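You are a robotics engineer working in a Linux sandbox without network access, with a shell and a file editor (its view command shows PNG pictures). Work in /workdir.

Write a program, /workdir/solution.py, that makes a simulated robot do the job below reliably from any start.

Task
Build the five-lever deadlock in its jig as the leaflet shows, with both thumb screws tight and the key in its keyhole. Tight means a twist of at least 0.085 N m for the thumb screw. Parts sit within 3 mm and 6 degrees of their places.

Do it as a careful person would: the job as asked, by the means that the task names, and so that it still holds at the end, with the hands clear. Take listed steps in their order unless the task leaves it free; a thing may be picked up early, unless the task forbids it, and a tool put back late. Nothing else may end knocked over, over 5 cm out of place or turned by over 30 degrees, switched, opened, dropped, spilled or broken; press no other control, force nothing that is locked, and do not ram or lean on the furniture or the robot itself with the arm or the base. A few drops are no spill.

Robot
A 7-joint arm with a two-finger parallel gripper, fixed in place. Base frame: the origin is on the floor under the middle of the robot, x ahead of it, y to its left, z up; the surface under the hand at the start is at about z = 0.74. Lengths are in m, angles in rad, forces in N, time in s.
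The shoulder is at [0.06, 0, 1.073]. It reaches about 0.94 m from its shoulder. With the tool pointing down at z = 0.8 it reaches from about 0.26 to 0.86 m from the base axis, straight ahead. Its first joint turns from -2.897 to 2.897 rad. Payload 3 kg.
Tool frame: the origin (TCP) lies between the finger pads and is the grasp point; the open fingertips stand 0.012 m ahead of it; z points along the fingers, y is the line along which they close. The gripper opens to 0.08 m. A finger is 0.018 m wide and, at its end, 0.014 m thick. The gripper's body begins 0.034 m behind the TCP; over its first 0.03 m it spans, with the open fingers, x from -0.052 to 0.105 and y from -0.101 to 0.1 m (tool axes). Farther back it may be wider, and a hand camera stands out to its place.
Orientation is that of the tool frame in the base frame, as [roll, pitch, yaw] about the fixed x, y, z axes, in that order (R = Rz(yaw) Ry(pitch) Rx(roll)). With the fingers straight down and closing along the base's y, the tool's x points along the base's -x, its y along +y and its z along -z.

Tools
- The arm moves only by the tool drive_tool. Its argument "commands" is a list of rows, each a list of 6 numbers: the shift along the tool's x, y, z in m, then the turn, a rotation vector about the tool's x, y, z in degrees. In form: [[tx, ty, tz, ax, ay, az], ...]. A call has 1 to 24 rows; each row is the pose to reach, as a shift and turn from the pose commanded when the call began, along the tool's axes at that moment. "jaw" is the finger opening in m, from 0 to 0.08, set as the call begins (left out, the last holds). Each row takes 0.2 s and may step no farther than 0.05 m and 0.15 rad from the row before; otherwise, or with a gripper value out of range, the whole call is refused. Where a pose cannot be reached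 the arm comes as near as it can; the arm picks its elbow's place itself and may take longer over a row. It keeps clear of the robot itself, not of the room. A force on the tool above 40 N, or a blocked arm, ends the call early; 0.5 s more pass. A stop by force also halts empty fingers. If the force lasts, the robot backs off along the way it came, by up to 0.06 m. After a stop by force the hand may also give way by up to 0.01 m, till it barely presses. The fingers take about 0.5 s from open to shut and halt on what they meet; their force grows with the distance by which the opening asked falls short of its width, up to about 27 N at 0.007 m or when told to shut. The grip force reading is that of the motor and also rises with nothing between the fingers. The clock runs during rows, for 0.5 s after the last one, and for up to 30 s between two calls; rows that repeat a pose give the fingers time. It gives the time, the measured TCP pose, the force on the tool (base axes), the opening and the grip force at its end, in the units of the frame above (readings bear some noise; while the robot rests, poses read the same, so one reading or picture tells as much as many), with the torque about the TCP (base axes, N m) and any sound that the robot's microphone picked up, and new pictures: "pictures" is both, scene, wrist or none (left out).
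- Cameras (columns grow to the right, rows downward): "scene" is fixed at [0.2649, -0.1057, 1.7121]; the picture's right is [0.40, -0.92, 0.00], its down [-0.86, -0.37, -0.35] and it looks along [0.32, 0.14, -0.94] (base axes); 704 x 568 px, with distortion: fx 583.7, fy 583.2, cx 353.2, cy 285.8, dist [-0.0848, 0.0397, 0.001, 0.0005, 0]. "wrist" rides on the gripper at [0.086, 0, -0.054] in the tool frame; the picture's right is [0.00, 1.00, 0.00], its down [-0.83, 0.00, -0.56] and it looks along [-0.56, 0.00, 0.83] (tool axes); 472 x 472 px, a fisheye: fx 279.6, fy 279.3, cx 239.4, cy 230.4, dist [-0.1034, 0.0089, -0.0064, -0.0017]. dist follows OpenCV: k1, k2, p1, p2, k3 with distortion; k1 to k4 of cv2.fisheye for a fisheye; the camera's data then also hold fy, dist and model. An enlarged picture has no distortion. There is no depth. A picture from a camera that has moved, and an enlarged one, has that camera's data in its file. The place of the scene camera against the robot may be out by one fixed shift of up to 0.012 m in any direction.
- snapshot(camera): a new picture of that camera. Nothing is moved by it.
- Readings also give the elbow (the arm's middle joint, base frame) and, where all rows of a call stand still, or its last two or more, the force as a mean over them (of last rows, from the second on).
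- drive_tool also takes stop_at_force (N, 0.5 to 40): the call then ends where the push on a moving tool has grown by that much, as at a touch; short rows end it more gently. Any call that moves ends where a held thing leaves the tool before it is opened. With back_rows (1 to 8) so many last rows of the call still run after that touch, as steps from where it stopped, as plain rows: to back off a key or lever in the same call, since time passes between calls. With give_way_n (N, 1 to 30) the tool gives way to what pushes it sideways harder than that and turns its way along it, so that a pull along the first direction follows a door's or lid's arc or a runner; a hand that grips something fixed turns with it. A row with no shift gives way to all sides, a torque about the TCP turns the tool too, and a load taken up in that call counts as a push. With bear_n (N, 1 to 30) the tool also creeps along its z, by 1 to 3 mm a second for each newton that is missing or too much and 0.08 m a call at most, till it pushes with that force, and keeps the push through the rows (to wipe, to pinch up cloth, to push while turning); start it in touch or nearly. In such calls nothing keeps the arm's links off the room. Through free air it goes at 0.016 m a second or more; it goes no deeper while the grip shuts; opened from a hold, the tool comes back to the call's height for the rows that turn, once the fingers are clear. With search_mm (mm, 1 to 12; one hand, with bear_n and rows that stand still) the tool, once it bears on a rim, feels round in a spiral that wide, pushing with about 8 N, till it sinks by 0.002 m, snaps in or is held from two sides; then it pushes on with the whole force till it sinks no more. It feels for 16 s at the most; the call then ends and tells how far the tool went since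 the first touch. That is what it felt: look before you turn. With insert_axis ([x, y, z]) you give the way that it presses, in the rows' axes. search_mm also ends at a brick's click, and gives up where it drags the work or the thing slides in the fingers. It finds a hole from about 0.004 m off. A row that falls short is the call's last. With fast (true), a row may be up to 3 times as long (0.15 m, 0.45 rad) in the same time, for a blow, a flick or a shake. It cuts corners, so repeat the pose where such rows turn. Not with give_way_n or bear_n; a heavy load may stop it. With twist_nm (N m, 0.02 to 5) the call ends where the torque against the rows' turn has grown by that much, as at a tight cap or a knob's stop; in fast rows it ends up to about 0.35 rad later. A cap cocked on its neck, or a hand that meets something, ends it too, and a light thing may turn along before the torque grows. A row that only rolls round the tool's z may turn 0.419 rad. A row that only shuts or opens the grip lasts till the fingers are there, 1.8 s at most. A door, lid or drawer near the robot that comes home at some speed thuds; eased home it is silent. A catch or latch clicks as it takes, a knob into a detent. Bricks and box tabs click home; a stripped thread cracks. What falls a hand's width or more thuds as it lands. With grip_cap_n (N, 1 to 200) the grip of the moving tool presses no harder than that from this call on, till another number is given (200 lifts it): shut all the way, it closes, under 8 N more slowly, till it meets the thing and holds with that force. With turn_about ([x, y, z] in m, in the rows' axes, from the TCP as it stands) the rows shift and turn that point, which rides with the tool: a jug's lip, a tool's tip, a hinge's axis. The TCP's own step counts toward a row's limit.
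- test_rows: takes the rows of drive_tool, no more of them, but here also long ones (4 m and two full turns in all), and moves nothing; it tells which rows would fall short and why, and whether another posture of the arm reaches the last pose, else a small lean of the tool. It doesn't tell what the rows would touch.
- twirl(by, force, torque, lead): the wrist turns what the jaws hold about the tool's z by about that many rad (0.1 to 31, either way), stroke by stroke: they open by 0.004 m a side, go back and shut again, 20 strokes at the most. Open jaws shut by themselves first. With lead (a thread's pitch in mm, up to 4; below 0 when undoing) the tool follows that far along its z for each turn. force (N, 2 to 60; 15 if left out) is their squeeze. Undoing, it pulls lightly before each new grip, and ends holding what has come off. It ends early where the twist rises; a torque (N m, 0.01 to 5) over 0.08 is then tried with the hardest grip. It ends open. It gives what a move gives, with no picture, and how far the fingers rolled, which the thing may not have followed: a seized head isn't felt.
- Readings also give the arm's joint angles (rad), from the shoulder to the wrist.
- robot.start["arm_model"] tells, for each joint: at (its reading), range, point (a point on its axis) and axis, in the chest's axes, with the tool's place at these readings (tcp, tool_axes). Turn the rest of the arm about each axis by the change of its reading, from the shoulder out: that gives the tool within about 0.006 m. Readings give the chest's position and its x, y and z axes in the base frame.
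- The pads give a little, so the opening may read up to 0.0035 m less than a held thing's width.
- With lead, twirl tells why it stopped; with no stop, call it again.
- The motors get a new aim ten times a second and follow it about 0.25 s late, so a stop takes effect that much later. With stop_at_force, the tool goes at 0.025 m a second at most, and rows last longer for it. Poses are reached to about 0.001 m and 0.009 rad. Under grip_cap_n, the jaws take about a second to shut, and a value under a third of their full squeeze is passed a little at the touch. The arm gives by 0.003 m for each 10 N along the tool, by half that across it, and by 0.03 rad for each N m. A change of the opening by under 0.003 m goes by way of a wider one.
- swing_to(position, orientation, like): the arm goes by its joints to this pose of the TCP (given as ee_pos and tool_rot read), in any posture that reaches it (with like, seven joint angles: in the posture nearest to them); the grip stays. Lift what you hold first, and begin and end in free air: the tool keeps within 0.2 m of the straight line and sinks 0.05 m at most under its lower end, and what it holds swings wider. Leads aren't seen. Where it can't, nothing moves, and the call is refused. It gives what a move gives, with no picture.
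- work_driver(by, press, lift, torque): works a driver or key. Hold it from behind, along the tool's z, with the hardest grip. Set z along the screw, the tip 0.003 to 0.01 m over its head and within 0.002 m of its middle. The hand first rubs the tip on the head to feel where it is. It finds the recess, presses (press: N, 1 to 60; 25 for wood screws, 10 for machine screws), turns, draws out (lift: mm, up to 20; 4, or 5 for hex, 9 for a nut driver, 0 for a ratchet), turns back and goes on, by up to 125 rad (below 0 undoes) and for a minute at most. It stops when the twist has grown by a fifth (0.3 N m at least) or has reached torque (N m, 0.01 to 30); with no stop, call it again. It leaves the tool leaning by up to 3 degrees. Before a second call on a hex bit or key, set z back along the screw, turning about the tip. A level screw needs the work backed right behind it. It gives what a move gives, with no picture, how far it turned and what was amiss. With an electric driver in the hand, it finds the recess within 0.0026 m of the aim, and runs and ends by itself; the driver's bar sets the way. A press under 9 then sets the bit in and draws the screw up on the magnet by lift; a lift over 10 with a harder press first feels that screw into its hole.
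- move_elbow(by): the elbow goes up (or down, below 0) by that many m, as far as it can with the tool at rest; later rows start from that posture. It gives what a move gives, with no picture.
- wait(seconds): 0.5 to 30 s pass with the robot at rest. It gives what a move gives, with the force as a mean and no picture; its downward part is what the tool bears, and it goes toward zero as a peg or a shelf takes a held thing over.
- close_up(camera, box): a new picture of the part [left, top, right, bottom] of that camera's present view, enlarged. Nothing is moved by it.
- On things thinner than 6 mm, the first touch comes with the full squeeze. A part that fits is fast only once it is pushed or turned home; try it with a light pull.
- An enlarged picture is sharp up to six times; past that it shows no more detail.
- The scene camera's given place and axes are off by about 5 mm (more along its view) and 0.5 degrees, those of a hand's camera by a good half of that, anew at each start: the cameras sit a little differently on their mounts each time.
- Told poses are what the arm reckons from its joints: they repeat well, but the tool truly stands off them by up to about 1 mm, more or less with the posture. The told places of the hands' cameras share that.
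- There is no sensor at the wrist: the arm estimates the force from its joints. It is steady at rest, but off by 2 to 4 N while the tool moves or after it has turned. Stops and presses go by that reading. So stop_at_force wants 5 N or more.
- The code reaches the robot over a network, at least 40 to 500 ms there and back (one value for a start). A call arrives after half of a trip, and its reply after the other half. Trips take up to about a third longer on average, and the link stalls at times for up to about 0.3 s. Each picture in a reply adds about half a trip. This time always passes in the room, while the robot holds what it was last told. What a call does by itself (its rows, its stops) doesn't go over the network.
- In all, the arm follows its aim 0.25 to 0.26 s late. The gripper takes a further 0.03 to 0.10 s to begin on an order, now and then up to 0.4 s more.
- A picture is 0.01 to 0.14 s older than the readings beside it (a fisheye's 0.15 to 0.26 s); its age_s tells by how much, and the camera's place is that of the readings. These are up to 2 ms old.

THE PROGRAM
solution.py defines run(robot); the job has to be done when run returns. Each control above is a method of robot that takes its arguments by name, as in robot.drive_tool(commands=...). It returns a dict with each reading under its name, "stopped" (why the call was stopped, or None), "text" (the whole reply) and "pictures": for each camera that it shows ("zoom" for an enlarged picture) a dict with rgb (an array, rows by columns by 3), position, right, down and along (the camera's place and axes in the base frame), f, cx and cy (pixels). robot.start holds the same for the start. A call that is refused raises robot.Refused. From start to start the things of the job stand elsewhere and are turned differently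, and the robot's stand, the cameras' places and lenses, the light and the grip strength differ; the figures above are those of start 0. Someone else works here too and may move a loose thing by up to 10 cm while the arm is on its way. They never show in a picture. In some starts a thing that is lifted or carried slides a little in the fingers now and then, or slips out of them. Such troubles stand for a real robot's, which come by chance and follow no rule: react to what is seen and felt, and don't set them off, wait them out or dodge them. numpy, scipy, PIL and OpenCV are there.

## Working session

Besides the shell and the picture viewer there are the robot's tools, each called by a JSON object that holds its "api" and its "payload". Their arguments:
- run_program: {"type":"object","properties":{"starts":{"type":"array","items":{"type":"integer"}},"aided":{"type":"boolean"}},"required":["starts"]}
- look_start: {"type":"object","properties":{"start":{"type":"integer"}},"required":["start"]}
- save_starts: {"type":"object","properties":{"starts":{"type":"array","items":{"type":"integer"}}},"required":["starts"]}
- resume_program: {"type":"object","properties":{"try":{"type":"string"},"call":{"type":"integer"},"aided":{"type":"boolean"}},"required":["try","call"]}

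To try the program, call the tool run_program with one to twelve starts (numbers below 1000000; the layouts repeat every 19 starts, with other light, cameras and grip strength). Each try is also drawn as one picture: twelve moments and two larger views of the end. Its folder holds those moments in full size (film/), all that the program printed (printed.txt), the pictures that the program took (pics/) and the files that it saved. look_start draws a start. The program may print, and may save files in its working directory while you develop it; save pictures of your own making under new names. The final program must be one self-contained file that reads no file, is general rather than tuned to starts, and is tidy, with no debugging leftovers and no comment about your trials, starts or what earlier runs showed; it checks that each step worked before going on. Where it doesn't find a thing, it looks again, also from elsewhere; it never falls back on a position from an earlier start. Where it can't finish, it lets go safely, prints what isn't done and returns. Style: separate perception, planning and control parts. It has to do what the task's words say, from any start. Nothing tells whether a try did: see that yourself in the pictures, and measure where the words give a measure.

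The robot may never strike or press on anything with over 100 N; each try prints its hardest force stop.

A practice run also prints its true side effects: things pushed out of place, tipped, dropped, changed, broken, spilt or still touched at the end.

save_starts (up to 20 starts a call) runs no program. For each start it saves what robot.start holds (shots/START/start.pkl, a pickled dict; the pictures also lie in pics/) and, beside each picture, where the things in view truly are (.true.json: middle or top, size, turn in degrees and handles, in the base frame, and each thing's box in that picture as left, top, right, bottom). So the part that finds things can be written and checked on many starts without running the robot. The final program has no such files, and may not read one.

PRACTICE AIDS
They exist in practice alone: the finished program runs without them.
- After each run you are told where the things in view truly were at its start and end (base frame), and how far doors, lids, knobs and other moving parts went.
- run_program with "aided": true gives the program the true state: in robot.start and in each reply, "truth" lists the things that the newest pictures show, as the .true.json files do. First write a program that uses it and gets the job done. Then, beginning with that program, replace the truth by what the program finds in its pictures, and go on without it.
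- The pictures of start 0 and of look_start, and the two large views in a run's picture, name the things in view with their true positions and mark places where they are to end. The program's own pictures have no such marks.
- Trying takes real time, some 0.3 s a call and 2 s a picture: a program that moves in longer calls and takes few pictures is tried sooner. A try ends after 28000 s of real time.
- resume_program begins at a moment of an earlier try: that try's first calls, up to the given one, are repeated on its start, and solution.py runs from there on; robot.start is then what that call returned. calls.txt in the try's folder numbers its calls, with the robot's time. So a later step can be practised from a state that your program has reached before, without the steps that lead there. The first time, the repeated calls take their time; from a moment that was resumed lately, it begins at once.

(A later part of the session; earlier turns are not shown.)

```bash
cd /workdir; cat src/d_plan.py
```

```text
# =============================================================================
# Planning
# =============================================================================

DOWN = frame(np.diag([-1.0, 1.0, -1.0]))
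WRIST_MIDDLE = 45.0    # the tool's yaw against the arm's heading with the last joint in mid range
NEEDED_ROOM = 1.2      # between the fingers and what they must not touch
KEY_PLAY = 3.5         # how many degrees the key can lean in its holder
SCREW_GAP = 24.0       # the opening with which the fingers go round a screw's head
STROKE = 160.0         # how many degrees they turn it at a time


class Trouble(Exception):
    """The job cannot go on."""


class Mishap(Exception):
    """Something went amiss that a fresh look and a new try may put right."""


def tool_pose(position, yaw, pointing=-EZ):
    return shift(*position) @ swing(-EZ, pointing) @ turn(EZ, yaw) @ DOWN


def leaning(bearing, degrees):
    """The direction that is so many degrees off straight down, toward that bearing."""
    return apply(turn(EZ, bearing) @ turn(EY, -degrees), -EZ)


def tool_yaw(tool):
    """The tool's yaw, counted so that the wrist can go from any value to any other."""
    middle = heading(tool[:3, 3]) + WRIST_MIDDLE
    return middle + wrap(heading(-(swing(tool[:3, 2], -EZ) @ tool)[:3, 0]) - middle)


def raised(pose, height):
    return shift(z=height) @ pose


def line(start, end, stride, degrees):
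    """Poses on the straight way from start to end, at most that far apart."""
    a, b = (np.r_[pose[:3, 3], tool_yaw(pose), pose[:3, 2]] for pose in (start, end))
    turning = abs(b[3] - a[3]) + 1.5 * angle(a[4:], b[4:])
    count = int(max(np.linalg.norm(b[:3] - a[:3]) / stride, turning / degrees)) + 1
    return [tool_pose(p[:3], p[3], unit(p[4:])) for p in np.linspace(a, b, count + 1)[1:]]


class Kinematics:
    """The arm's postures with the elbow straight up."""

    JOINT_MARGIN = 0.15
    LEAST_ELBOW_BEND = 0.6

    def __init__(self, model, chest, tool):
        self.rest, self.tool = np.array(model["at"]), tool
        self.low, self.high = (np.array(model["range"]) + (self.JOINT_MARGIN, -self.JOINT_MARGIN)).T
        self.low[3] = self.LEAST_ELBOW_BEND
        self.points = apply(chest, 1000 * np.array(model["point"]))
        self.axes = unit(np.array(model["axis"]) @ chest[:3, :3].T)

    def forward(self, joints):
        """The tool's pose, and a point and a direction for each joint."""
        motion, points, axes = np.eye(4), [], []
        for point, axis, change in zip(self.points, self.axes, joints - self.rest):
            points.append(apply(motion, point))
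            axes.append(motion[:3, :3] @ axis)
            rotation = cv2.Rodrigues(axis * change)[0]
            motion = motion @ frame(rotation, point - rotation @ point)
        return motion @ self.tool, np.array(points), np.array(axes)

    def solve(self, tool):
        """Joint angles that reach the pose well inside their ranges, or None."""
        azimuth = heading(tool[:3, 3] - self.points[0])
        joints = np.radians([azimuth, 30, 0, 110, 0, 40, azimuth - tool_yaw(tool)])
        free = [0, 1, 3, 4, 5, 6]
        for _ in range(25):
            pose, points, axes = self.forward(joints)
            miss = step_between(pose, tool) * (1, 1, 1, 300, 300, 300)
            if np.linalg.norm(miss) < 1:
                return joints if np.all((self.low < joints) & (joints < self.high)) else None
            slopes = np.c_[np.cross(axes, pose[:3, 3] - points), 300 * axes][free]
            step = np.linalg.solve(slopes @ slopes.T + 30 * np.eye(6), slopes @ miss)
            joints[free] += step / max(1, np.abs(step).max() / 0.5)
        return None


class World:
    """What is known of the things round the jig."""

    AMPLE = 6.0           # more room than this makes no difference
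    HAND_MARGIN = 3.0     # the hand's body keeps that much farther off than the fingers

    def __init__(self, kinematics):
        self.kinematics = kinematics
        self.station = self.leaflet = None
        self.sightings, self.built, self.tried_grips = {}, [], []

    def place(self, x, y, z=0.0):
        return apply(self.station, (x, y, z))

    @property
    def facing(self):
        """The tool yaw at which the hand camera looks toward the leaflet."""
        return heading(self.station[:3, 1])

    def base_of(self, part):
        """The thing whose pose tells where this part belongs."""
        if part in (LOCK_CASE, BOLT_KEEP):
            return Thing(JIG, self.station)
        return self.sightings[COVER_PLATE if part.shape in (SCREW, KEY) else LOCK_CASE]

    def seat(self, part):
        base = self.base_of(part)
        return shift(*base.pose[:2, 3], self.station[2, 3]) @ turn(EZ, heading(base.pose[:3, 0])) @ part.seat

    def likely_poses(self, part):
        """Where the part was last thought to be, and its seat if it may have fallen into that."""
        last, due = self.sightings[part], next(other for other in LEAFLET_ORDER if other not in self.built)
        near = part is due and np.linalg.norm(self.offset(part)[:2]) < 15
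        return [last.pose, self.seat(part)] if near else [last.pose]

    def offset(self, part):
        """How far from its seat the part was seen, in the seat's axes."""
        return apply(inverse(self.seat(part)), self.sightings[part].middle) - part.shape.middle

    def hangs_on_pivot(self, plate):
        off = inverse(self.seat(plate)) @ self.sightings[plate].pose
        return np.linalg.norm(off[:2, 3]) < 2 and off[2, 3] < plate.fall and separation(off, np.eye(4))[1] < 25

    def is_seated(self, part, highest=1.3):
        seat, seen = self.seat(part), self.sightings[part]
        *aside, above = self.offset(part)
        turned = 0 if part.round else separation(seat, seen.pose)[1]
        return np.linalg.norm(aside) < 2.5 and -2 < above < highest and seen.tilt < 3 + highest and turned < 5

    def scenery(self, *without):
        """The things that may bear or hide a part."""
        return [*[Thing(shape, self.station) for shape in (BENCH, JIG, TRAYS)], *self.cutouts(*without)]

    def cutouts(self, *without):
        """The things that could be mistaken for a part."""
        return [self.leaflet, *[seen for part, seen in self.sightings.items() if part not in without]]

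    def obstacles(self, *without):
        return [Thing(NEIGHBOURS, self.station), Thing(LEAFLET, self.leaflet.pose @ shift(y=-6)),
                *self.scenery(*without)]

    def vacant(self, part, poses):
        """Those of these poses in the station at which the part would meet no other."""
        things = [Thing(part.shape, self.station @ pose) for pose in poses]
        return [thing.pose for thing in things if all(other.clearance(thing, 4) >= 4 for other in self.cutouts(part))]

    def room(self, tool, gap, things, load=None, out_of_reach=-np.inf):
        """The room that each thing leaves to the hand, and to its load (a Thing in the tool frame)."""
        bodies = [(Thing(fingers(round(gap)), tool), 0), (Thing(HAND, tool), self.HAND_MARGIN)]
        if load:
            bodies.append((Thing(load.shape, tool @ load.pose), 0))
        joints = self.kinematics.solve(tool)
        if joints is not None:
            bodies.append((Thing(WRIST, shift(*self.kinematics.forward(joints)[1][5])), self.HAND_MARGIN))
        elif out_of_reach < 0:
            return np.full(len(things), out_of_reach)
        most = out_of_reach if joints is None else self.AMPLE
        return np.array([min(thing.clearance(body, margin + most) - margin for body, margin in bodies)
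                         for thing in things])


def lifted(world, tool, gap, load, height):
    """The tool pose, raised if need be till fingers and load are that high above the jig."""
    lowest = min(Thing(fingers(round(gap)), tool).bottom, Thing(HAND, tool).bottom,
                 Thing(load.shape, tool @ load.pose).bottom if load else np.inf)
    return raised(tool, max(world.station[2, 3] + height - lowest, 0))


CARRY_HEIGHTS = 40, 60, 85, 130


def plan_route(world, start, end, gap, load=None, without=()):
    """Corners of a free way: up, across and down, drawing back from the leaflets if need be."""
    things = world.obstacles(*without)

    def drawn_back(tool):
        x, y, z = apply(inverse(world.station), tool[:3, 3])
        return frame(tool[:3, :3], world.place(np.clip(x, -170, 170), min(y, 0), z))

    def drawn_in(tool):
        return frame(tool[:3, :3], world.place(*apply(inverse(world.station), tool[:3, 3]) * (0.85, 1, 1)))

    def room(corners):
        return min(world.room(tool, gap, things, load, out_of_reach=0.5).min()
                   for a, b in zip(corners, corners[1:]) for tool in line(a, b, 20, 10))

    routes = []
    for height, detours in product(CARRY_HEIGHTS, ([], [drawn_back], [drawn_in, drawn_back])):
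        up, over = (lifted(world, tool, gap, load, height) for tool in (start, end))
        corners = [up, *[detour(up) for detour in detours], *[detour(over) for detour in detours[::-1]], over]
        routes.append((room(corners), [*corners, end]))
        if routes[-1][0] >= world.AMPLE - 1:
            break
    best_room, corners = max(routes, key=lambda route: route[0])
    if best_room < 0:
        raise Mishap("there is no free way for the hand")
    return corners


def viewpoint(point, yaw, mount, distance, slant, lean=0):
    """The tool pose at which the hand camera sees the point from that far and slant degrees off the vertical.

    The fingers point away from the robot by lean degrees, which lengthens the reach.
    """
    eye = point + distance * apply(turn(EZ, yaw) @ turn(EY, -slant), EZ)
    return tool_pose(eye, yaw, leaning(heading(point), lean)) @ shift(*-mount[:3, 3])


def plan_views(world, point, mount, turned, distance):
    """Two free tool poses from which the hand camera sees the point from different sides."""
    stances = (0, 27, 0), (40, 27, 0), (0, 32, 10), (20, 40, 18), (100, 27, 0), (40, 48, 26), (100, 48, 26)
    things, tools = world.obstacles(), []
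    for side in (-1, 1):
        options = (viewpoint(point, world.facing + swerve + side * 45, mount, distance + back, slant, lean)
                   for back, slant, lean in stances for swerve in (turned, turned / 2, 0, -side * 20))
        tools += [next((tool for tool in options if world.room(tool, 80, things).min() >= world.AMPLE), None)]
    return [tool for tool in tools if tool is not None]


@dataclass(eq=False)
class Transfer:
    """grip: the tool's pose in the part's frame; the part is let go by fall above goal."""

    part: Part
    pinch: Pinch
    grip: np.ndarray
    source: np.ndarray
    goal: np.ndarray
    cost: float
    opening: float = 0.0
    fall: float = 0.0
    blockers: tuple = ()

    @property
    def release_gap(self):
        return self.pinch.width + 6


def is_free(transfer):
    return transfer is not None and not transfer.blockers


def approach(tool):
    """The way up that passes between the open fingers."""
    return unit(EZ - tool[:3, 1] * tool[2, 1])


def grips(pinch, pose):
    """Tool poses in the frame of a part that lies at pose. A slanted hand holds with its pads' lower corner."""
    pointing = EY if pinch.axis[2] else -EZ
    for closing, tilt, skew in product((pinch.axis, -pinch.axis), pinch.tilts, pinch.skews):
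        square = frame(np.column_stack([np.cross(closing, pointing), closing, pointing]), pinch.point)
        grip = square @ turn(EX, skew) @ turn(EY, tilt)
        slope, _, steepness = (pose @ grip)[2, :3]
        if steepness < -0.55:
            aside = np.clip(15 * slope, -4.5, 4.5) if tilt else 0
            corner = abs(slope) * (PAD_HALF_WIDTH - abs(aside)) if tilt else 0
            lower_side = abs(np.sin(np.radians(skew))) * pinch.width / 2
            yield grip @ shift(aside, 0, (corner - pinch.depth) / steepness + lower_side - FINGERTIP)


def bite(pinch, grip):
    """How far behind the fingertips the part is held, on the side where that is less."""
    if pinch.straight:
        return pinch.depth
    return FINGERTIP - apply(inverse(grip), pinch.point)[2] - abs(grip[:3, 2] @ pinch.axis) * pinch.width / 2


def spins(part, pose):
    """The poses that come to the same for this part; a round part that lies has its y axis level."""
    if not part.round:
        return [pose]
    level = pose @ turn(EZ, heading(pose[2, :2]))
    return [level @ turn(EZ, d) for d in range(0, 360, 20 if abs(pose[2, 2]) > 0.95 else 180)]


def least_fall(world, tool, gap, things, longest, out_of_reach=-np.inf):
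    """By how much the tool has to stay above this pose for the fingers to open freely; None if by too much."""
    fall = 0.0
    while fall <= longest:
        lack = NEEDED_ROOM - world.room(raised(tool, fall), gap, things, out_of_reach=out_of_reach).min()
        if lack <= 0:
            return fall
        fall += max(lack, 0.2)
    return None


class TransferPlanner:
    """Finds the easiest way to take a part from source to one of some goals."""

    SOFT_TOUCH = 2.2    # room is measured with the fingers that much higher, as they may brush what the part lies on
    SHORTLIST = 12

    def __init__(self, world, part, source):
        self.world, self.part, self.source = world, part, source
        self.things = np.array(world.obstacles(part))
        loose = {seen: other for other, seen in world.sightings.items() if other not in world.built}
        self.owners = np.array([loose.get(thing) for thing in self.things])
        self.fixed = np.array([owner in (None, LEVER_KEY) for owner in self.owners])
        self.picks = {}

    def best(self, goals, longest_fall, final=False):
        feasible = {}
        for transfer in sorted(self._candidates(goals, final), key=lambda candidate: candidate.cost):
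            if id(transfer.grip) not in feasible and self._assess(transfer, longest_fall, final):
                feasible[id(transfer.grip)] = transfer
            if sum(not option.blockers for option in feasible.values()) >= self.SHORTLIST:
                break
        return min(feasible.values(), key=lambda option: option.cost, default=None)

    def _candidates(self, goals, final):
        part = self.part
        sources = spins(part, self.source)
        sources = sources[:(len(sources) + 1) // 2]
        if part is LEVER_KEY:
            sources += [sources[0] @ turn(EY, lean) for lean in (KEY_PLAY, -KEY_PLAY)]
        for (rank, pinch), source in product(enumerate(part.pinches), sources):
            for grip in grips(pinch, source) if pinch.final or not final else ():
                if bite(pinch, grip) < 1:
                    continue
                cost = (3 * rank if pinch.final else self._weakness(pinch, grip)) + self._strain(source @ grip)
                cost += sum(8 for tool in self.world.tried_grips if max(separation(tool, source @ grip)) < 6)
                for k, goal in enumerate(goals):
                    for spun in spins(part, goal):
                        if (spun @ grip)[2, 2] < 0:
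                            yield Transfer(part, pinch, grip, source, spun, cost + 0.2 * k + self._strain(spun @ grip))

    def _weakness(self, pinch, grip):
        off_centre = np.linalg.norm((pinch.point - self.part.shape.middle)[:2])
        return 6 + 30 * abs(grip[2, 1]) + 0.15 * off_centre + 6 * max(3.5 - bite(pinch, grip), 0)

    @staticmethod
    def _strain(tool):
        """Grows with the hand's lean, with the wrist's roll, and as the hand camera sinks toward the bench."""
        roll = tool_yaw(tool) - heading(tool[:3, 3]) - 20
        return (angle(tool[:3, 2], -EZ) / 25) ** 2 + (roll / 100) ** 2 + 40 * min(tool[2, 0], 0) ** 4

    def _pick_room(self, tool, width):
        """The opening that leaves most room to come down and to close, and that room."""
        key = tool.round(2).tobytes()
        if key not in self.picks:
            options, shut = [], self.world.room(raised(tool, self.SOFT_TOUCH), width, self.things) + NEEDED_ROOM
            for spare in (14, 9, 5):
                things = [*self.things, Thing(self.part.shape, self.source)]
                *room, own = np.min([self.world.room(shift(*back * approach(tool)) @ tool, width + spare, things)
                                     for back in (self.SOFT_TOUCH, 20)], axis=0)
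                room = np.minimum([min(room[0], own), *room[1:]], shut)
                options.append((width + spare, room))
                if room.min() >= spare / 2 - 2 or room.min() < -8:
                    break
            self.picks[key] = max(options, key=lambda option: option[1].min().round(1))
        return self.picks[key]

    def _assess(self, transfer, longest_fall, final):
        """Fills in the transfer's details; False if something fixed is in its way."""
        transfer.opening, pick_room = self._pick_room(transfer.source @ transfer.grip, transfer.pinch.width)
        lack = max(NEEDED_ROOM - pick_room[self.fixed].min(), 0)
        if lack > (0 if final else NEEDED_ROOM):
            return False
        tool, gap = transfer.goal @ transfer.grip, transfer.release_gap
        transfer.fall = least_fall(self.world, tool, gap, self.things[self.fixed], longest_fall)
        if transfer.fall is None:
            return False
        release_room = self.world.room(raised(tool, transfer.fall), gap, self.things)
        landed = Thing(self.part.shape, transfer.goal)
        landing_room = [self.world.AMPLE if fixed else thing.clearance(landed, self.world.AMPLE)
                        for thing, fixed in zip(self.things, self.fixed)]
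        room = np.min([pick_room, release_room, landing_room], axis=0)
        transfer.blockers = tuple(self.owners[(room < 1.5) & ~self.fixed])
        transfer.cost += 20 * len(transfer.blockers) + 25 * lack + 0.3 * transfer.fall
        transfer.cost += 0.5 * (self.world.AMPLE - np.clip([pick_room, release_room], 0, self.world.AMPLE)).sum()
        return True


def parking_spot(world, part, now):
    """The free place on the bench in front of the jig that is nearest to where the part is now."""
    wanted = part.shape.radius + 35
    others = [thing for thing in world.scenery(part) if thing.shape is not BENCH]
    spots = [world.place(x, y, BENCH_TOP) for x in range(-200, 201, 25) for y in range(-240, -99, 20)]
    spots = [spot for spot in spots if np.linalg.norm(spot[:2]) > 420 and np.linalg.norm(spot - now) > 25]
    return min(spots, key=lambda spot: (-min(thing.distance(spot[None], wanted) for thing in others),
                                        np.linalg.norm(spot - now) + 3 * max(np.linalg.norm(spot[:2]) - 620, 0)))


def free_rests(world, part):
    """For each rest on the tray: the free poses in which a plate can lie on it."""
    if part is COVER_PLATE:
        rests = [shift(x, y + 31, REST_TOP) @ turn(EZ, 90) for x, y in LEVER_RESTS if y < 50]
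    else:
        rests = [shift(x, y, REST_TOP) for x, y in LEVER_RESTS]
    return [world.vacant(part, [rest @ turn(EZ, yaw) @ shift(-part.shape.middle[0]) for yaw in (0, 180)])
            for rest in rests]


def brink_poses(world, seen):
    """Poses over a tray's front edge, from which the bolt topples by a quarter turn toward its underside."""
    roll, poses = 180 if seen.tilt > 135 else 90 * np.sign(seen.pose[2, 1]), []
    for x, yaw in product((-150, 180), (0, 180)):
        attitude = turn(EZ, yaw) @ turn(EX, roll)
        low, high = Thing(seen.shape, attitude).box
        if attitude[1, 2] > -0.5:
            poses.append(world.station @ shift(x, TRAY_FRONT + 5 - high[1], TRAY_TOP - low[2]) @ attitude)
    return poses


def bench_poses(seen, spot, tilt):
    """Poses at this spot in which the part is righted but for that tilt, from which it can topple into place."""
    axes, poses = [unit(np.cross(seen.pose[:3, 2], EZ))], []
    if seen.tilt > 150:
        axes = [sign * seen.pose[:3, k] for k in (0, 1) for sign in (1, -1)]
    for axis, yaw in product(axes, (0, 45, -45, 90, -90, 135, -135, 180)):
        attitude = turn(EZ, yaw) @ turn(axis, seen.tilt - tilt) @ frame(seen.pose[:3, :3]) @ shift(*-seen.shape.middle)
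        poses.append(raised(shift(*spot) @ attitude, -Thing(seen.shape, attitude).bottom))
    return poses


class ParkingPlanner:
    """Finds a transfer to a rest or to the free bench; the part is righted as far as the hand can do it in one go."""

    TOPPLING_TILTS = 55, 70, 78

    def __init__(self, world, part, source):
        self.world, self.part, self.seen = world, part, Thing(part.shape, source)
        self.planner = TransferPlanner(world, part, source)

    def best(self, wanted_next):
        part, tilt = self.part, self.seen.tilt
        if part.shape in (SCREW, KEY):
            ready = wanted_next and self._onto_bench(*[0] * part.round, 90, suits=self._goes_in_from)
            return ready or self._onto_bench(*[0] * part.round, 90, 110, tilt)
        if part is DEAD_BOLT and tilt > 60:
            return self.planner.best(brink_poses(self.world, self.seen), 3) or self._onto_bench(tilt)
        if part in (LOCK_CASE, BOLT_KEEP, DEAD_BOLT):
            return self._onto_bench(0, 20, 35, 90, 110, 120, tilt)
        upright = tilt < 100 and (self._onto_rest(0 if wanted_next else 90) or self._onto_bench(0, 12, 30))
        return upright or self._onto_bench(*self.TOPPLING_TILTS, suits=self._topples) or self._onto_bench(180, tilt)

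    def _goes_in_from(self, pose):
        return is_free(plan_insertion(self.world, self.part, pose))

    def _topples(self, pose):
        """Whether a plate that stands on its edge leans far enough to fall onto its underside."""
        plate = Thing(self.part.shape, pose)
        return (plate.middle[2] - plate.bottom) / np.tan(np.radians(plate.tilt)) > 5

    def _onto_rest(self, least_way):
        def way_to(goals):
            return np.linalg.norm(apply(goals[0], self.part.shape.middle) - self.seen.middle)

        for goals in sorted(filter(None, free_rests(self.world, self.part)), key=way_to):
            transfer = self.planner.best(goals, 3) if way_to(goals) >= least_way else None
            if is_free(transfer) and self._goes_in_from(transfer.goal):
                return transfer
        return None

    def _onto_bench(self, *tilts_left, suits=lambda pose: True):
        spot = parking_spot(self.world, self.part, self.seen.middle)
        for tilt in (tilt for tilt in tilts_left if tilt < self.seen.tilt + 15):
            goals = list(filter(suits, bench_poses(self.seen, spot, tilt)))
            transfer = self.planner.best(goals, 16 if tilt in self.TOPPLING_TILTS else 8)
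            if transfer:
                return transfer
        return None


def plan_insertion(world, part, source):
    return TransferPlanner(world, part, source).best([world.seat(part)], part.fall, final=True)


@dataclass(eq=False)
class Push:
    """The shut fingers go through the tool poses of path, which should bring the part to goal."""

    part: Part
    path: list
    goal: np.ndarray


def fingertips_at(point, yaw, pointing=-EZ):
    """The tool pose at which the shut fingers stand on the point."""
    tool = tool_pose(point, yaw, pointing)
    corners = apply(tool, fingers(0).corners)
    return shift(*point - corners[corners[:, 2] < corners[:, 2].min() + 0.1].mean(0)) @ tool


def plan_throw(world):
    """Slides the bolt out by its stump, which the levers' gates take only at the full throw."""
    seat, behind_stump = world.seat(DEAD_BOLT), -6 - PAD_HALF_WIDTH
    stations = np.linspace(world.offset(DEAD_BOLT)[0] - 3, 0.8, 4)[[0, 1, 2, 3, 3]]
    return Push(DEAD_BOLT, [fingertips_at(apply(seat, (behind_stump + x, -5, 8)), world.facing + 90) for x in stations],
                seat)


def plan_press(world, plate):
    """Wiggles a plate that hangs on its pins down to its seat."""
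    seat, spot = world.seat(plate), (21, 0, LEVER_THICKNESS)
    start, end = apply(world.sightings[plate].pose, spot) + 4 * EZ, apply(seat, spot) - 1.5 * EZ
    points = np.linspace(start, end, int((start[2] - end[2]) / 1.2) + 3)
    points[1:-1] += np.outer(1.5 * (-1) ** np.arange(len(points) - 2), seat[:3, 1])
    return Push(plate, [fingertips_at(point, world.facing + 90) for point in points], seat)


def free_run(thing, way, others, longest):
    """How far the thing can slide that way before its lowest part meets another."""
    hull = apply(thing.pose, thing.shape.hull)
    feet = hull[hull[:, 2] < thing.bottom + 1.5] + 2 * EZ
    room = np.array([min(other.distance(feet + s * way, 0.5) for other in others) for s in range(longest)])
    return np.argmax(np.r_[room < room[0] - 0.5, True])


def is_far(thing):
    """Whether the arm has to lean the hand to reach it."""
    return np.linalg.norm(thing.middle[:2]) > 790


def touches(seen):
    """Tool poses at which the shut fingers rest on the thing, in its middle or on its near side."""
    outward = heading(seen.middle)
    for share, lean, yaw in product((0, 0.3), (0, 15, 28, 34, 40, 45), (0, 90, 45, -45)):
        spot = seen.middle - share * seen.shape.radius * leaning(outward, 90)
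        tool = fingertips_at(np.r_[spot[:2], seen.box[1][2]], outward + yaw, leaning(outward, lean))
        for _ in range(5):
            tool = raised(tool, -seen.clearance(Thing(fingers(0), tool), 5))
        yield tool


def plan_drag(world, part):
    """Bears on a part that is hard to grip and drags it toward the robot, or some other free way; or gives None."""
    seen, things = world.sightings[part], world.obstacles(part)
    ways = [leaning(world.facing + bearing, 90) for bearing in range(0, 360, 15)]
    runs = [way * free_run(seen, way, things, 60) for way in ways if way @ seen.middle < 0 or not is_far(seen)]
    tools = [tool for tool in touches(seen) if world.room(tool, 0, things).min() > 0.5]
    for run in sorted(runs, key=seen.middle.dot):
        steps = [shift(*share * run) for share in np.linspace(0, 1, int(np.linalg.norm(run) / 4) + 1)]
        for tool in tools if len(steps) > 3 else ():
            if world.room(steps[-1] @ raised(tool, 10), 0, things).min() > 0.5:
                path = [raised(tool, 3), tool, *[step @ raised(tool, -3) for step in steps]]
                return Push(part, path, steps[-1] @ seen.pose)
    return None


def plan_twirl(world, screw):
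    """The lowest tool pose over the screw at which the open fingers can go all the way round."""
    middle = apply(world.seat(screw), screw.pinches[0].point)
    tools = [tool_pose(middle + 6 * EZ, heading(middle) + yaw) for yaw in np.linspace(100, 100 - STROKE, 9)]
    falls = [least_fall(world, tool, SCREW_GAP, world.obstacles(screw), 6) for tool in tools]
    return raised(tools[0], max(6 if fall is None else fall for fall in falls))
```

```bash
cd /workdir; cat src/a_head.py
```

```text
"""Builds the five-lever deadlock in its jig.

The file has five parts: geometry, the shapes of the things, perception,
planning and control, followed by the job that ties them together.
Lengths are in mm and poses are 4 x 4 matrices; only Arm speaks in metres.
"""
from collections import Counter
from contextlib import suppress
from dataclasses import dataclass
from functools import cached_property, lru_cache
from itertools import product

import cv2
import numpy as np
from scipy.spatial.transform import Rotation

# =============================================================================
# Geometry
# =============================================================================

EX, EY, EZ = np.eye(3)


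def unit(v):
    return v / np.maximum(np.linalg.norm(v, axis=-1, keepdims=True), 1e-12)


def dot(a, b):
    return np.einsum("...i,...i->...", a, b)


def frame(rotation, position=(0, 0, 0)):
    pose = np.eye(4)
    pose[:3, :3], pose[:3, 3] = rotation, position
    return pose


def shift(x=0.0, y=0.0, z=0.0):
    return frame(np.eye(3), (x, y, z))


def turn(axis, degrees):
    return frame(cv2.Rodrigues(np.asarray(axis, float) * np.radians(degrees))[0])


def inverse(pose):
    return frame(pose[:3, :3].T, -pose[:3, :3].T @ pose[:3, 3])


def apply(pose, points):
    return np.asarray(points) @ pose[:3, :3].T + pose[:3, 3]


def nudged(pose, step):
    """The pose shifted by step[:3] and turned about its own origin by step[3:]."""
    rotation = cv2.Rodrigues(np.array(step[3:], float))[0]
    return frame(rotation @ pose[:3, :3], pose[:3, 3] + step[:3])


def step_between(start, end):
    """The step for which nudged(start, step) is end."""
    rotation = Rotation.from_matrix(end[:3, :3] @ start[:3, :3].T)
    return np.r_[end[:3, 3] - start[:3, 3], rotation.as_rotvec()]


def separation(a, b):
    """How far two poses are apart, in mm and in degrees."""
    step = step_between(a, b)
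    return np.linalg.norm(step[:3]), np.degrees(np.linalg.norm(step[3:]))


def angle(a, b):
    return np.degrees(np.arccos(np.clip(dot(unit(a), unit(b)), -1, 1)))


def heading(v):
    return np.degrees(np.arctan2(v[1], v[0]))


def wrap(degrees):
    return (degrees + 180) % 360 - 180


def swing(a, b):
    """The smallest turn that brings direction a onto direction b."""
    axis = np.cross(a, b)
    if np.linalg.norm(axis) < 1e-6:
        axis = np.cross(a, EX if abs(a[0]) < 0.7 else EY)
    return turn(unit(axis), angle(a, b))


def near_box(points, corners, margin):
    return ((points > corners.min(0) - margin) & (points < corners.max(0) + margin)).all(1)


def circle(x, y, diameter, corners=24):
    t = np.arange(corners) * 2 * np.pi / corners
    return np.c_[x + diameter / 2 * np.cos(t), y + diameter / 2 * np.sin(t)]


def rectangle(x0, x1, y0, y1, radius=0.0):
    """Anticlockwise from the corner (x1, y1); a rounded corner has two facets."""
    corners = [(x1 - radius, y1 - radius), (x0 + radius, y1 - radius),
               (x0 + radius, y0 + radius), (x1 - radius, y0 + radius)]
    if not radius:
        return corners
    return [(x + radius * np.cos(t), y + radius * np.sin(t))
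            for k, (x, y) in enumerate(corners) for t in np.radians(90 * k + np.array([0, 45, 90]))]


class Prism:
    """An outline with holes, drawn out from z0 to z1; top is the outline at z1 if it tapers."""

    BORDER = 4.0

    def __init__(self, outline, z0, z1, material, holes=(), top=None, pose=np.eye(4)):
        self.z0, self.z1, self.material, self.pose = z0, z1, material, pose
        self.to_local = inverse(pose)
        self.rings = []
        for k, ring in enumerate([outline, *holes]):
            low = np.array(ring, float)
            high = np.array(top, float) if top is not None and k == 0 else low
            if (cv2.contourArea(low.astype("f4"), oriented=True) > 0) != (k == 0):
                low, high = low[::-1], high[::-1]
            self.rings.append((low, high))

    @cached_property
    def _field(self):
        """Signed distance to the outline on a grid, with the grid's corner and pitch."""
        rings = [(low + high) / 2 for low, high in self.rings]
        corner = rings[0].min(0) - self.BORDER
        extent = rings[0].max(0) + self.BORDER - corner
        pitch = max(0.08, extent.max() / 900)
        mask = np.zeros((np.ceil(extent / pitch).astype(int) + 1)[::-1], np.uint8)
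        cv2.fillPoly(mask, [np.round((r - corner) / pitch).astype(np.int32) for r in rings], 1)
        outside, inside = (cv2.distanceTransform(m, cv2.DIST_L2, 5) for m in (1 - mask, mask))
        return (outside - np.maximum(inside - 1, 0)) * pitch, corner, pitch

    def _outline_distance(self, xy):
        grid, corner, pitch = self._field
        cell = (xy - corner) / pitch + 0.5
        column = np.clip(cell[..., 0], 0, grid.shape[1] - 1)
        row = np.clip(cell[..., 1], 0, grid.shape[0] - 1)
        beyond = np.hypot(cell[..., 0] - column, cell[..., 1] - row) * pitch
        return grid[row.astype(int), column.astype(int)] + beyond

    def distance(self, points):
        local = apply(self.to_local, points)
        across = self._outline_distance(local[..., :2])
        along = np.maximum(self.z0 - local[..., 2], local[..., 2] - self.z1)
        return np.where((across > 0) & (along > 0), np.hypot(across, along), np.maximum(across, along))

    def hides(self, points, eye, margin=0.0):
        """Which of the points this prism hides from the eye."""
        grid, corner, pitch = self._field
        start = apply(self.to_local, points)
        ray = apply(self.to_local, eye) - start + 1e-9
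        low = np.r_[corner + self.BORDER, self.z0] - margin
        high = np.r_[corner + np.array(grid.shape[::-1]) * pitch - self.BORDER, self.z1] + margin
        a, b = (low - start) / ray, (high - start) / ray
        enter = np.maximum(np.minimum(a, b).max(1), 0)
        leave = np.minimum(np.maximum(a, b).min(1), 1)
        hidden = leave > enter
        if hidden.any():
            t = np.linspace(enter[hidden], leave[hidden], 16, axis=1)[..., None]
            path = start[hidden, None, :2] + t * ray[hidden, None, :2]
            hidden[hidden] = self._outline_distance(path).min(1) < margin
        return hidden

    def edges(self):
        """Rows of start, end and the normals of the two faces that meet there."""
        rows = []
        for low, high in self.rings:
            low, high = np.c_[low, np.full(len(low), self.z0)], np.c_[high, np.full(len(low), self.z1)]
            side = unit(np.cross(np.roll(low, -1, 0) - low, high - low))
            up = np.tile(EZ, (len(low), 1))
            rows.append(np.stack([high, np.roll(high, -1, 0), up, side], 1))
            if self.z1 - self.z0 > 0.5:
                rows.append(np.stack([low, np.roll(low, -1, 0), -up, side], 1))
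                rows.append(np.stack([low, high, np.roll(side, 1, 0), side], 1))
        rows = np.concatenate(rows) @ self.pose[:3, :3].T
        rows[:, :2] += self.pose[:3, 3]
        return rows

    @cached_property
    def corners(self):
        return np.unique(self.edges()[:, 0].round(2), axis=0)

    def skin(self, spacing):
        """Points spread over the faces, and the normals there."""
        outline = self.rings[0][1]
        counts = np.ceil(np.ptp(outline, axis=0) / spacing).astype(int)
        axes = [np.linspace(a, b, 2 * n + 1)[1::2] for a, b, n in zip(outline.min(0), outline.max(0), counts)]
        flat = np.stack(np.meshgrid(*axes), -1).reshape(-1, 2)
        flat = flat[self._outline_distance(flat) < -0.3]
        rows = [(*xy, z, 0, 0, sign) for z, sign in ((self.z0, -1), (self.z1, 1)) for xy in flat]
        levels = np.linspace(0, 1, 2 * int(np.ceil((self.z1 - self.z0 - 0.5) / spacing)) + 1)[1::2]
        for (low, high), level in product(self.rings, levels):
            ring = low + level * (high - low)
            run = np.roll(ring, -1, 0) - ring
            ends = np.cumsum(np.linalg.norm(run, axis=1))
            for s in np.arange(spacing / 2, ends[-1], spacing):
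                k = np.searchsorted(ends, s)
                way = unit(run[k])
                xy = ring[k] + run[k] - way * (ends[k] - s)
                rows.append((*xy, self.z0 + level * (self.z1 - self.z0), way[1], -way[0], 0))
        rows = np.array(rows, float).reshape(-1, 6)
        return apply(self.pose, rows[:, :3]), rows[:, 3:] @ self.pose[:3, :3].T


def block(x0, x1, y0, y1, z0, z1, material="plain"):
    return Prism(rectangle(x0, x1, y0, y1), z0, z1, material)


def rod(x, y, diameter, z0, z1, material, top=None, bore=None):
    return Prism(circle(x, y, diameter), z0, z1, material,
                 holes=[circle(x, y, bore)] if bore else (), top=circle(x, y, top) if top else None)


class Table:
    """Equally long arrays, one row for each sample; indexing picks rows."""

    def __init__(self, **columns):
        self.__dict__.update(columns)

    def __getitem__(self, rows):
        return Table(**{name: column[rows] for name, column in self.__dict__.items()})

    def __len__(self):
        return len(self.point)

    def thinned(self, most):
        return self if len(self) <= most else self[np.linspace(0, len(self) - 1, most).astype(int)]


class Shape:
    """A rigid thing made of prisms."""

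    def __init__(self, *prisms, spacing=1.0):
        self.prisms, self.spacing = prisms, spacing

    def distance(self, points, enough):
        near = [(prism, points[near_box(points, prism.corners, enough)]) for prism in self.prisms if len(points)]
        return min([enough, *[prism.distance(some).min() for prism, some in near if len(some)]])

    def hides(self, points, eye, margin=0.0):
        hidden = np.zeros(len(points), bool)
        for prism in self.prisms:
            if prism.z1 - prism.z0 > 0.5:
                hidden |= prism.hides(points, eye, margin)
        return hidden

    @cached_property
    def corners(self):
        return np.concatenate([prism.corners for prism in self.prisms])

    @cached_property
    def middle(self):
        return (self.corners.min(0) + self.corners.max(0)) / 2

    @cached_property
    def radius(self):
        return np.linalg.norm(self.corners - self.middle, axis=1).max()

    @cached_property
    def hull(self):
        """Points that stand for the whole surface in tests for room."""
        return np.concatenate([self.corners, self.edges.point[::3], self.skin.point[::2]])

    def _buried(self, points, owner):
        return np.any([(prism.distance(points) < 0) & (owner != k) for k, prism in enumerate(self.prisms)], axis=0)

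    @cached_property
    def edges(self):
        """Samples along the edges. normals: of the two faces; ways: where these faces lead."""
        rows = [prism.edges() for prism in self.prisms]
        owner = np.concatenate([np.full(len(r), k) for k, r in enumerate(rows)])
        rows = np.concatenate(rows)
        length = np.linalg.norm(rows[:, 1] - rows[:, 0], axis=1)
        count = np.maximum(np.round(length / self.spacing), 1).astype(int)
        source = np.repeat(np.arange(len(rows)), count)
        share = np.concatenate([(np.arange(n) + 0.5) / n for n in count])
        start, end, first, second = rows[source].transpose(1, 0, 2)
        owner = owner[source]
        point, tangent = start + share[:, None] * (end - start), unit(end - start)
        sharp = dot(first, second) < 0.64
        printed = np.array([p.z1 - p.z0 <= 0.5 for p in self.prisms])[owner]
        covered = [self._buried(point + 0.35 * unit(way), owner) & ~printed
                   for way in (first - second, second - first, first + second)]
        filled = np.sum(covered, axis=0)
        hollow = sharp & (filled == 2) & covered[2]
        first = np.where((hollow & covered[0])[:, None], -first, first)
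        second = np.where((hollow & covered[1])[:, None], -second, second)
        normals = np.stack([first, second], 1)
        ways = np.cross(tangent[:, None], normals)
        ways *= (np.sign(dot(ways, normals[:, ::-1])) * np.where(hollow, 1, -1)[:, None])[..., None]
        normals[printed, 1] = normals[printed, 0]
        material = np.array([p.material for p in self.prisms])[owner]
        samples = Table(point=point, tangent=tangent, normals=normals, ways=ways, sharp=sharp, material=material)
        return samples[np.where(sharp, (filled == 0) | hollow, ~covered[2])]

    @cached_property
    def skin(self):
        """Samples on the faces that lie open."""
        parts = [prism.skin(2.5 * self.spacing) for prism in self.prisms]
        owner = np.concatenate([np.full(len(p), k) for k, (p, _) in enumerate(parts)])
        point, normal = (np.concatenate(column) for column in zip(*parts))
        material = np.array([p.material for p in self.prisms])[owner]
        covered = self._buried(point + 0.02 * normal, owner) | self._buried(point + 0.3 * normal, owner)
        return Table(point=point, normal=normal, material=material)[~covered]

    def edges_seen_from(self, eye, most):
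        """The edge samples that show from there; way points into the face that shows best."""
        edges = self.edges
        facing = dot(edges.normals, unit(eye - edges.point)[:, None])
        shown = np.where(edges.sharp, facing.max(1) > 0.05, facing[:, 0] * facing[:, 1] < 0)
        rows = np.flatnonzero(shown & (edges.material != "plain"))
        rows = rows[np.linspace(0, len(rows) - 1, min(len(rows), most * 3 // 2)).astype(int)]
        edges, facing = edges[rows], facing[rows]
        outward = unit(edges.normals.sum(1))
        best = edges.ways[np.arange(len(rows)), facing.argmax(1)]
        edges.way = np.where(edges.sharp[:, None], best, -outward)
        edges.lifted = edges.point + 0.3 * outward
        edges.rim = facing.min(1) < 0
        return edges[~self.hides(edges.lifted, eye)]

    def skin_seen_from(self, eye, most):
        facing = dot(self.skin.normal, unit(eye - self.skin.point)) > 0.25
        skin = self.skin[facing & (self.skin.material != "plain")].thinned(most * 3 // 2)
        return skin[~self.hides(skin.point + 0.3 * skin.normal, eye)]


@dataclass(eq=False, frozen=True)
class Thing:
    """A shape at a pose."""

    shape: Shape
    pose: np.ndarray

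    @property
    def middle(self):
        return apply(self.pose, self.shape.middle)

    @property
    def bottom(self):
        return self.box[0][2]

    @property
    def tilt(self):
        return angle(self.pose[:3, 2], EZ)

    @cached_property
    def box(self):
        corners = apply(self.pose, self.shape.corners)
        return corners.min(0), corners.max(0)

    def distance(self, points, enough):
        """How near the points come to this thing, counted up to enough."""
        local = apply(inverse(self.pose), points)
        return self.shape.distance(local[near_box(local, self.shape.corners, enough)], enough)

    def clearance(self, other, enough):
        """The same for the surface of another thing."""
        if np.max([self.box[0] - other.box[1], other.box[0] - self.box[1]]) > enough:
            return enough
        return self.distance(apply(other.pose, other.shape.hull), enough)

    def hides(self, points, eye, margin):
        back = inverse(self.pose)
        return self.shape.hides(apply(back, points), apply(back, eye), margin)
```

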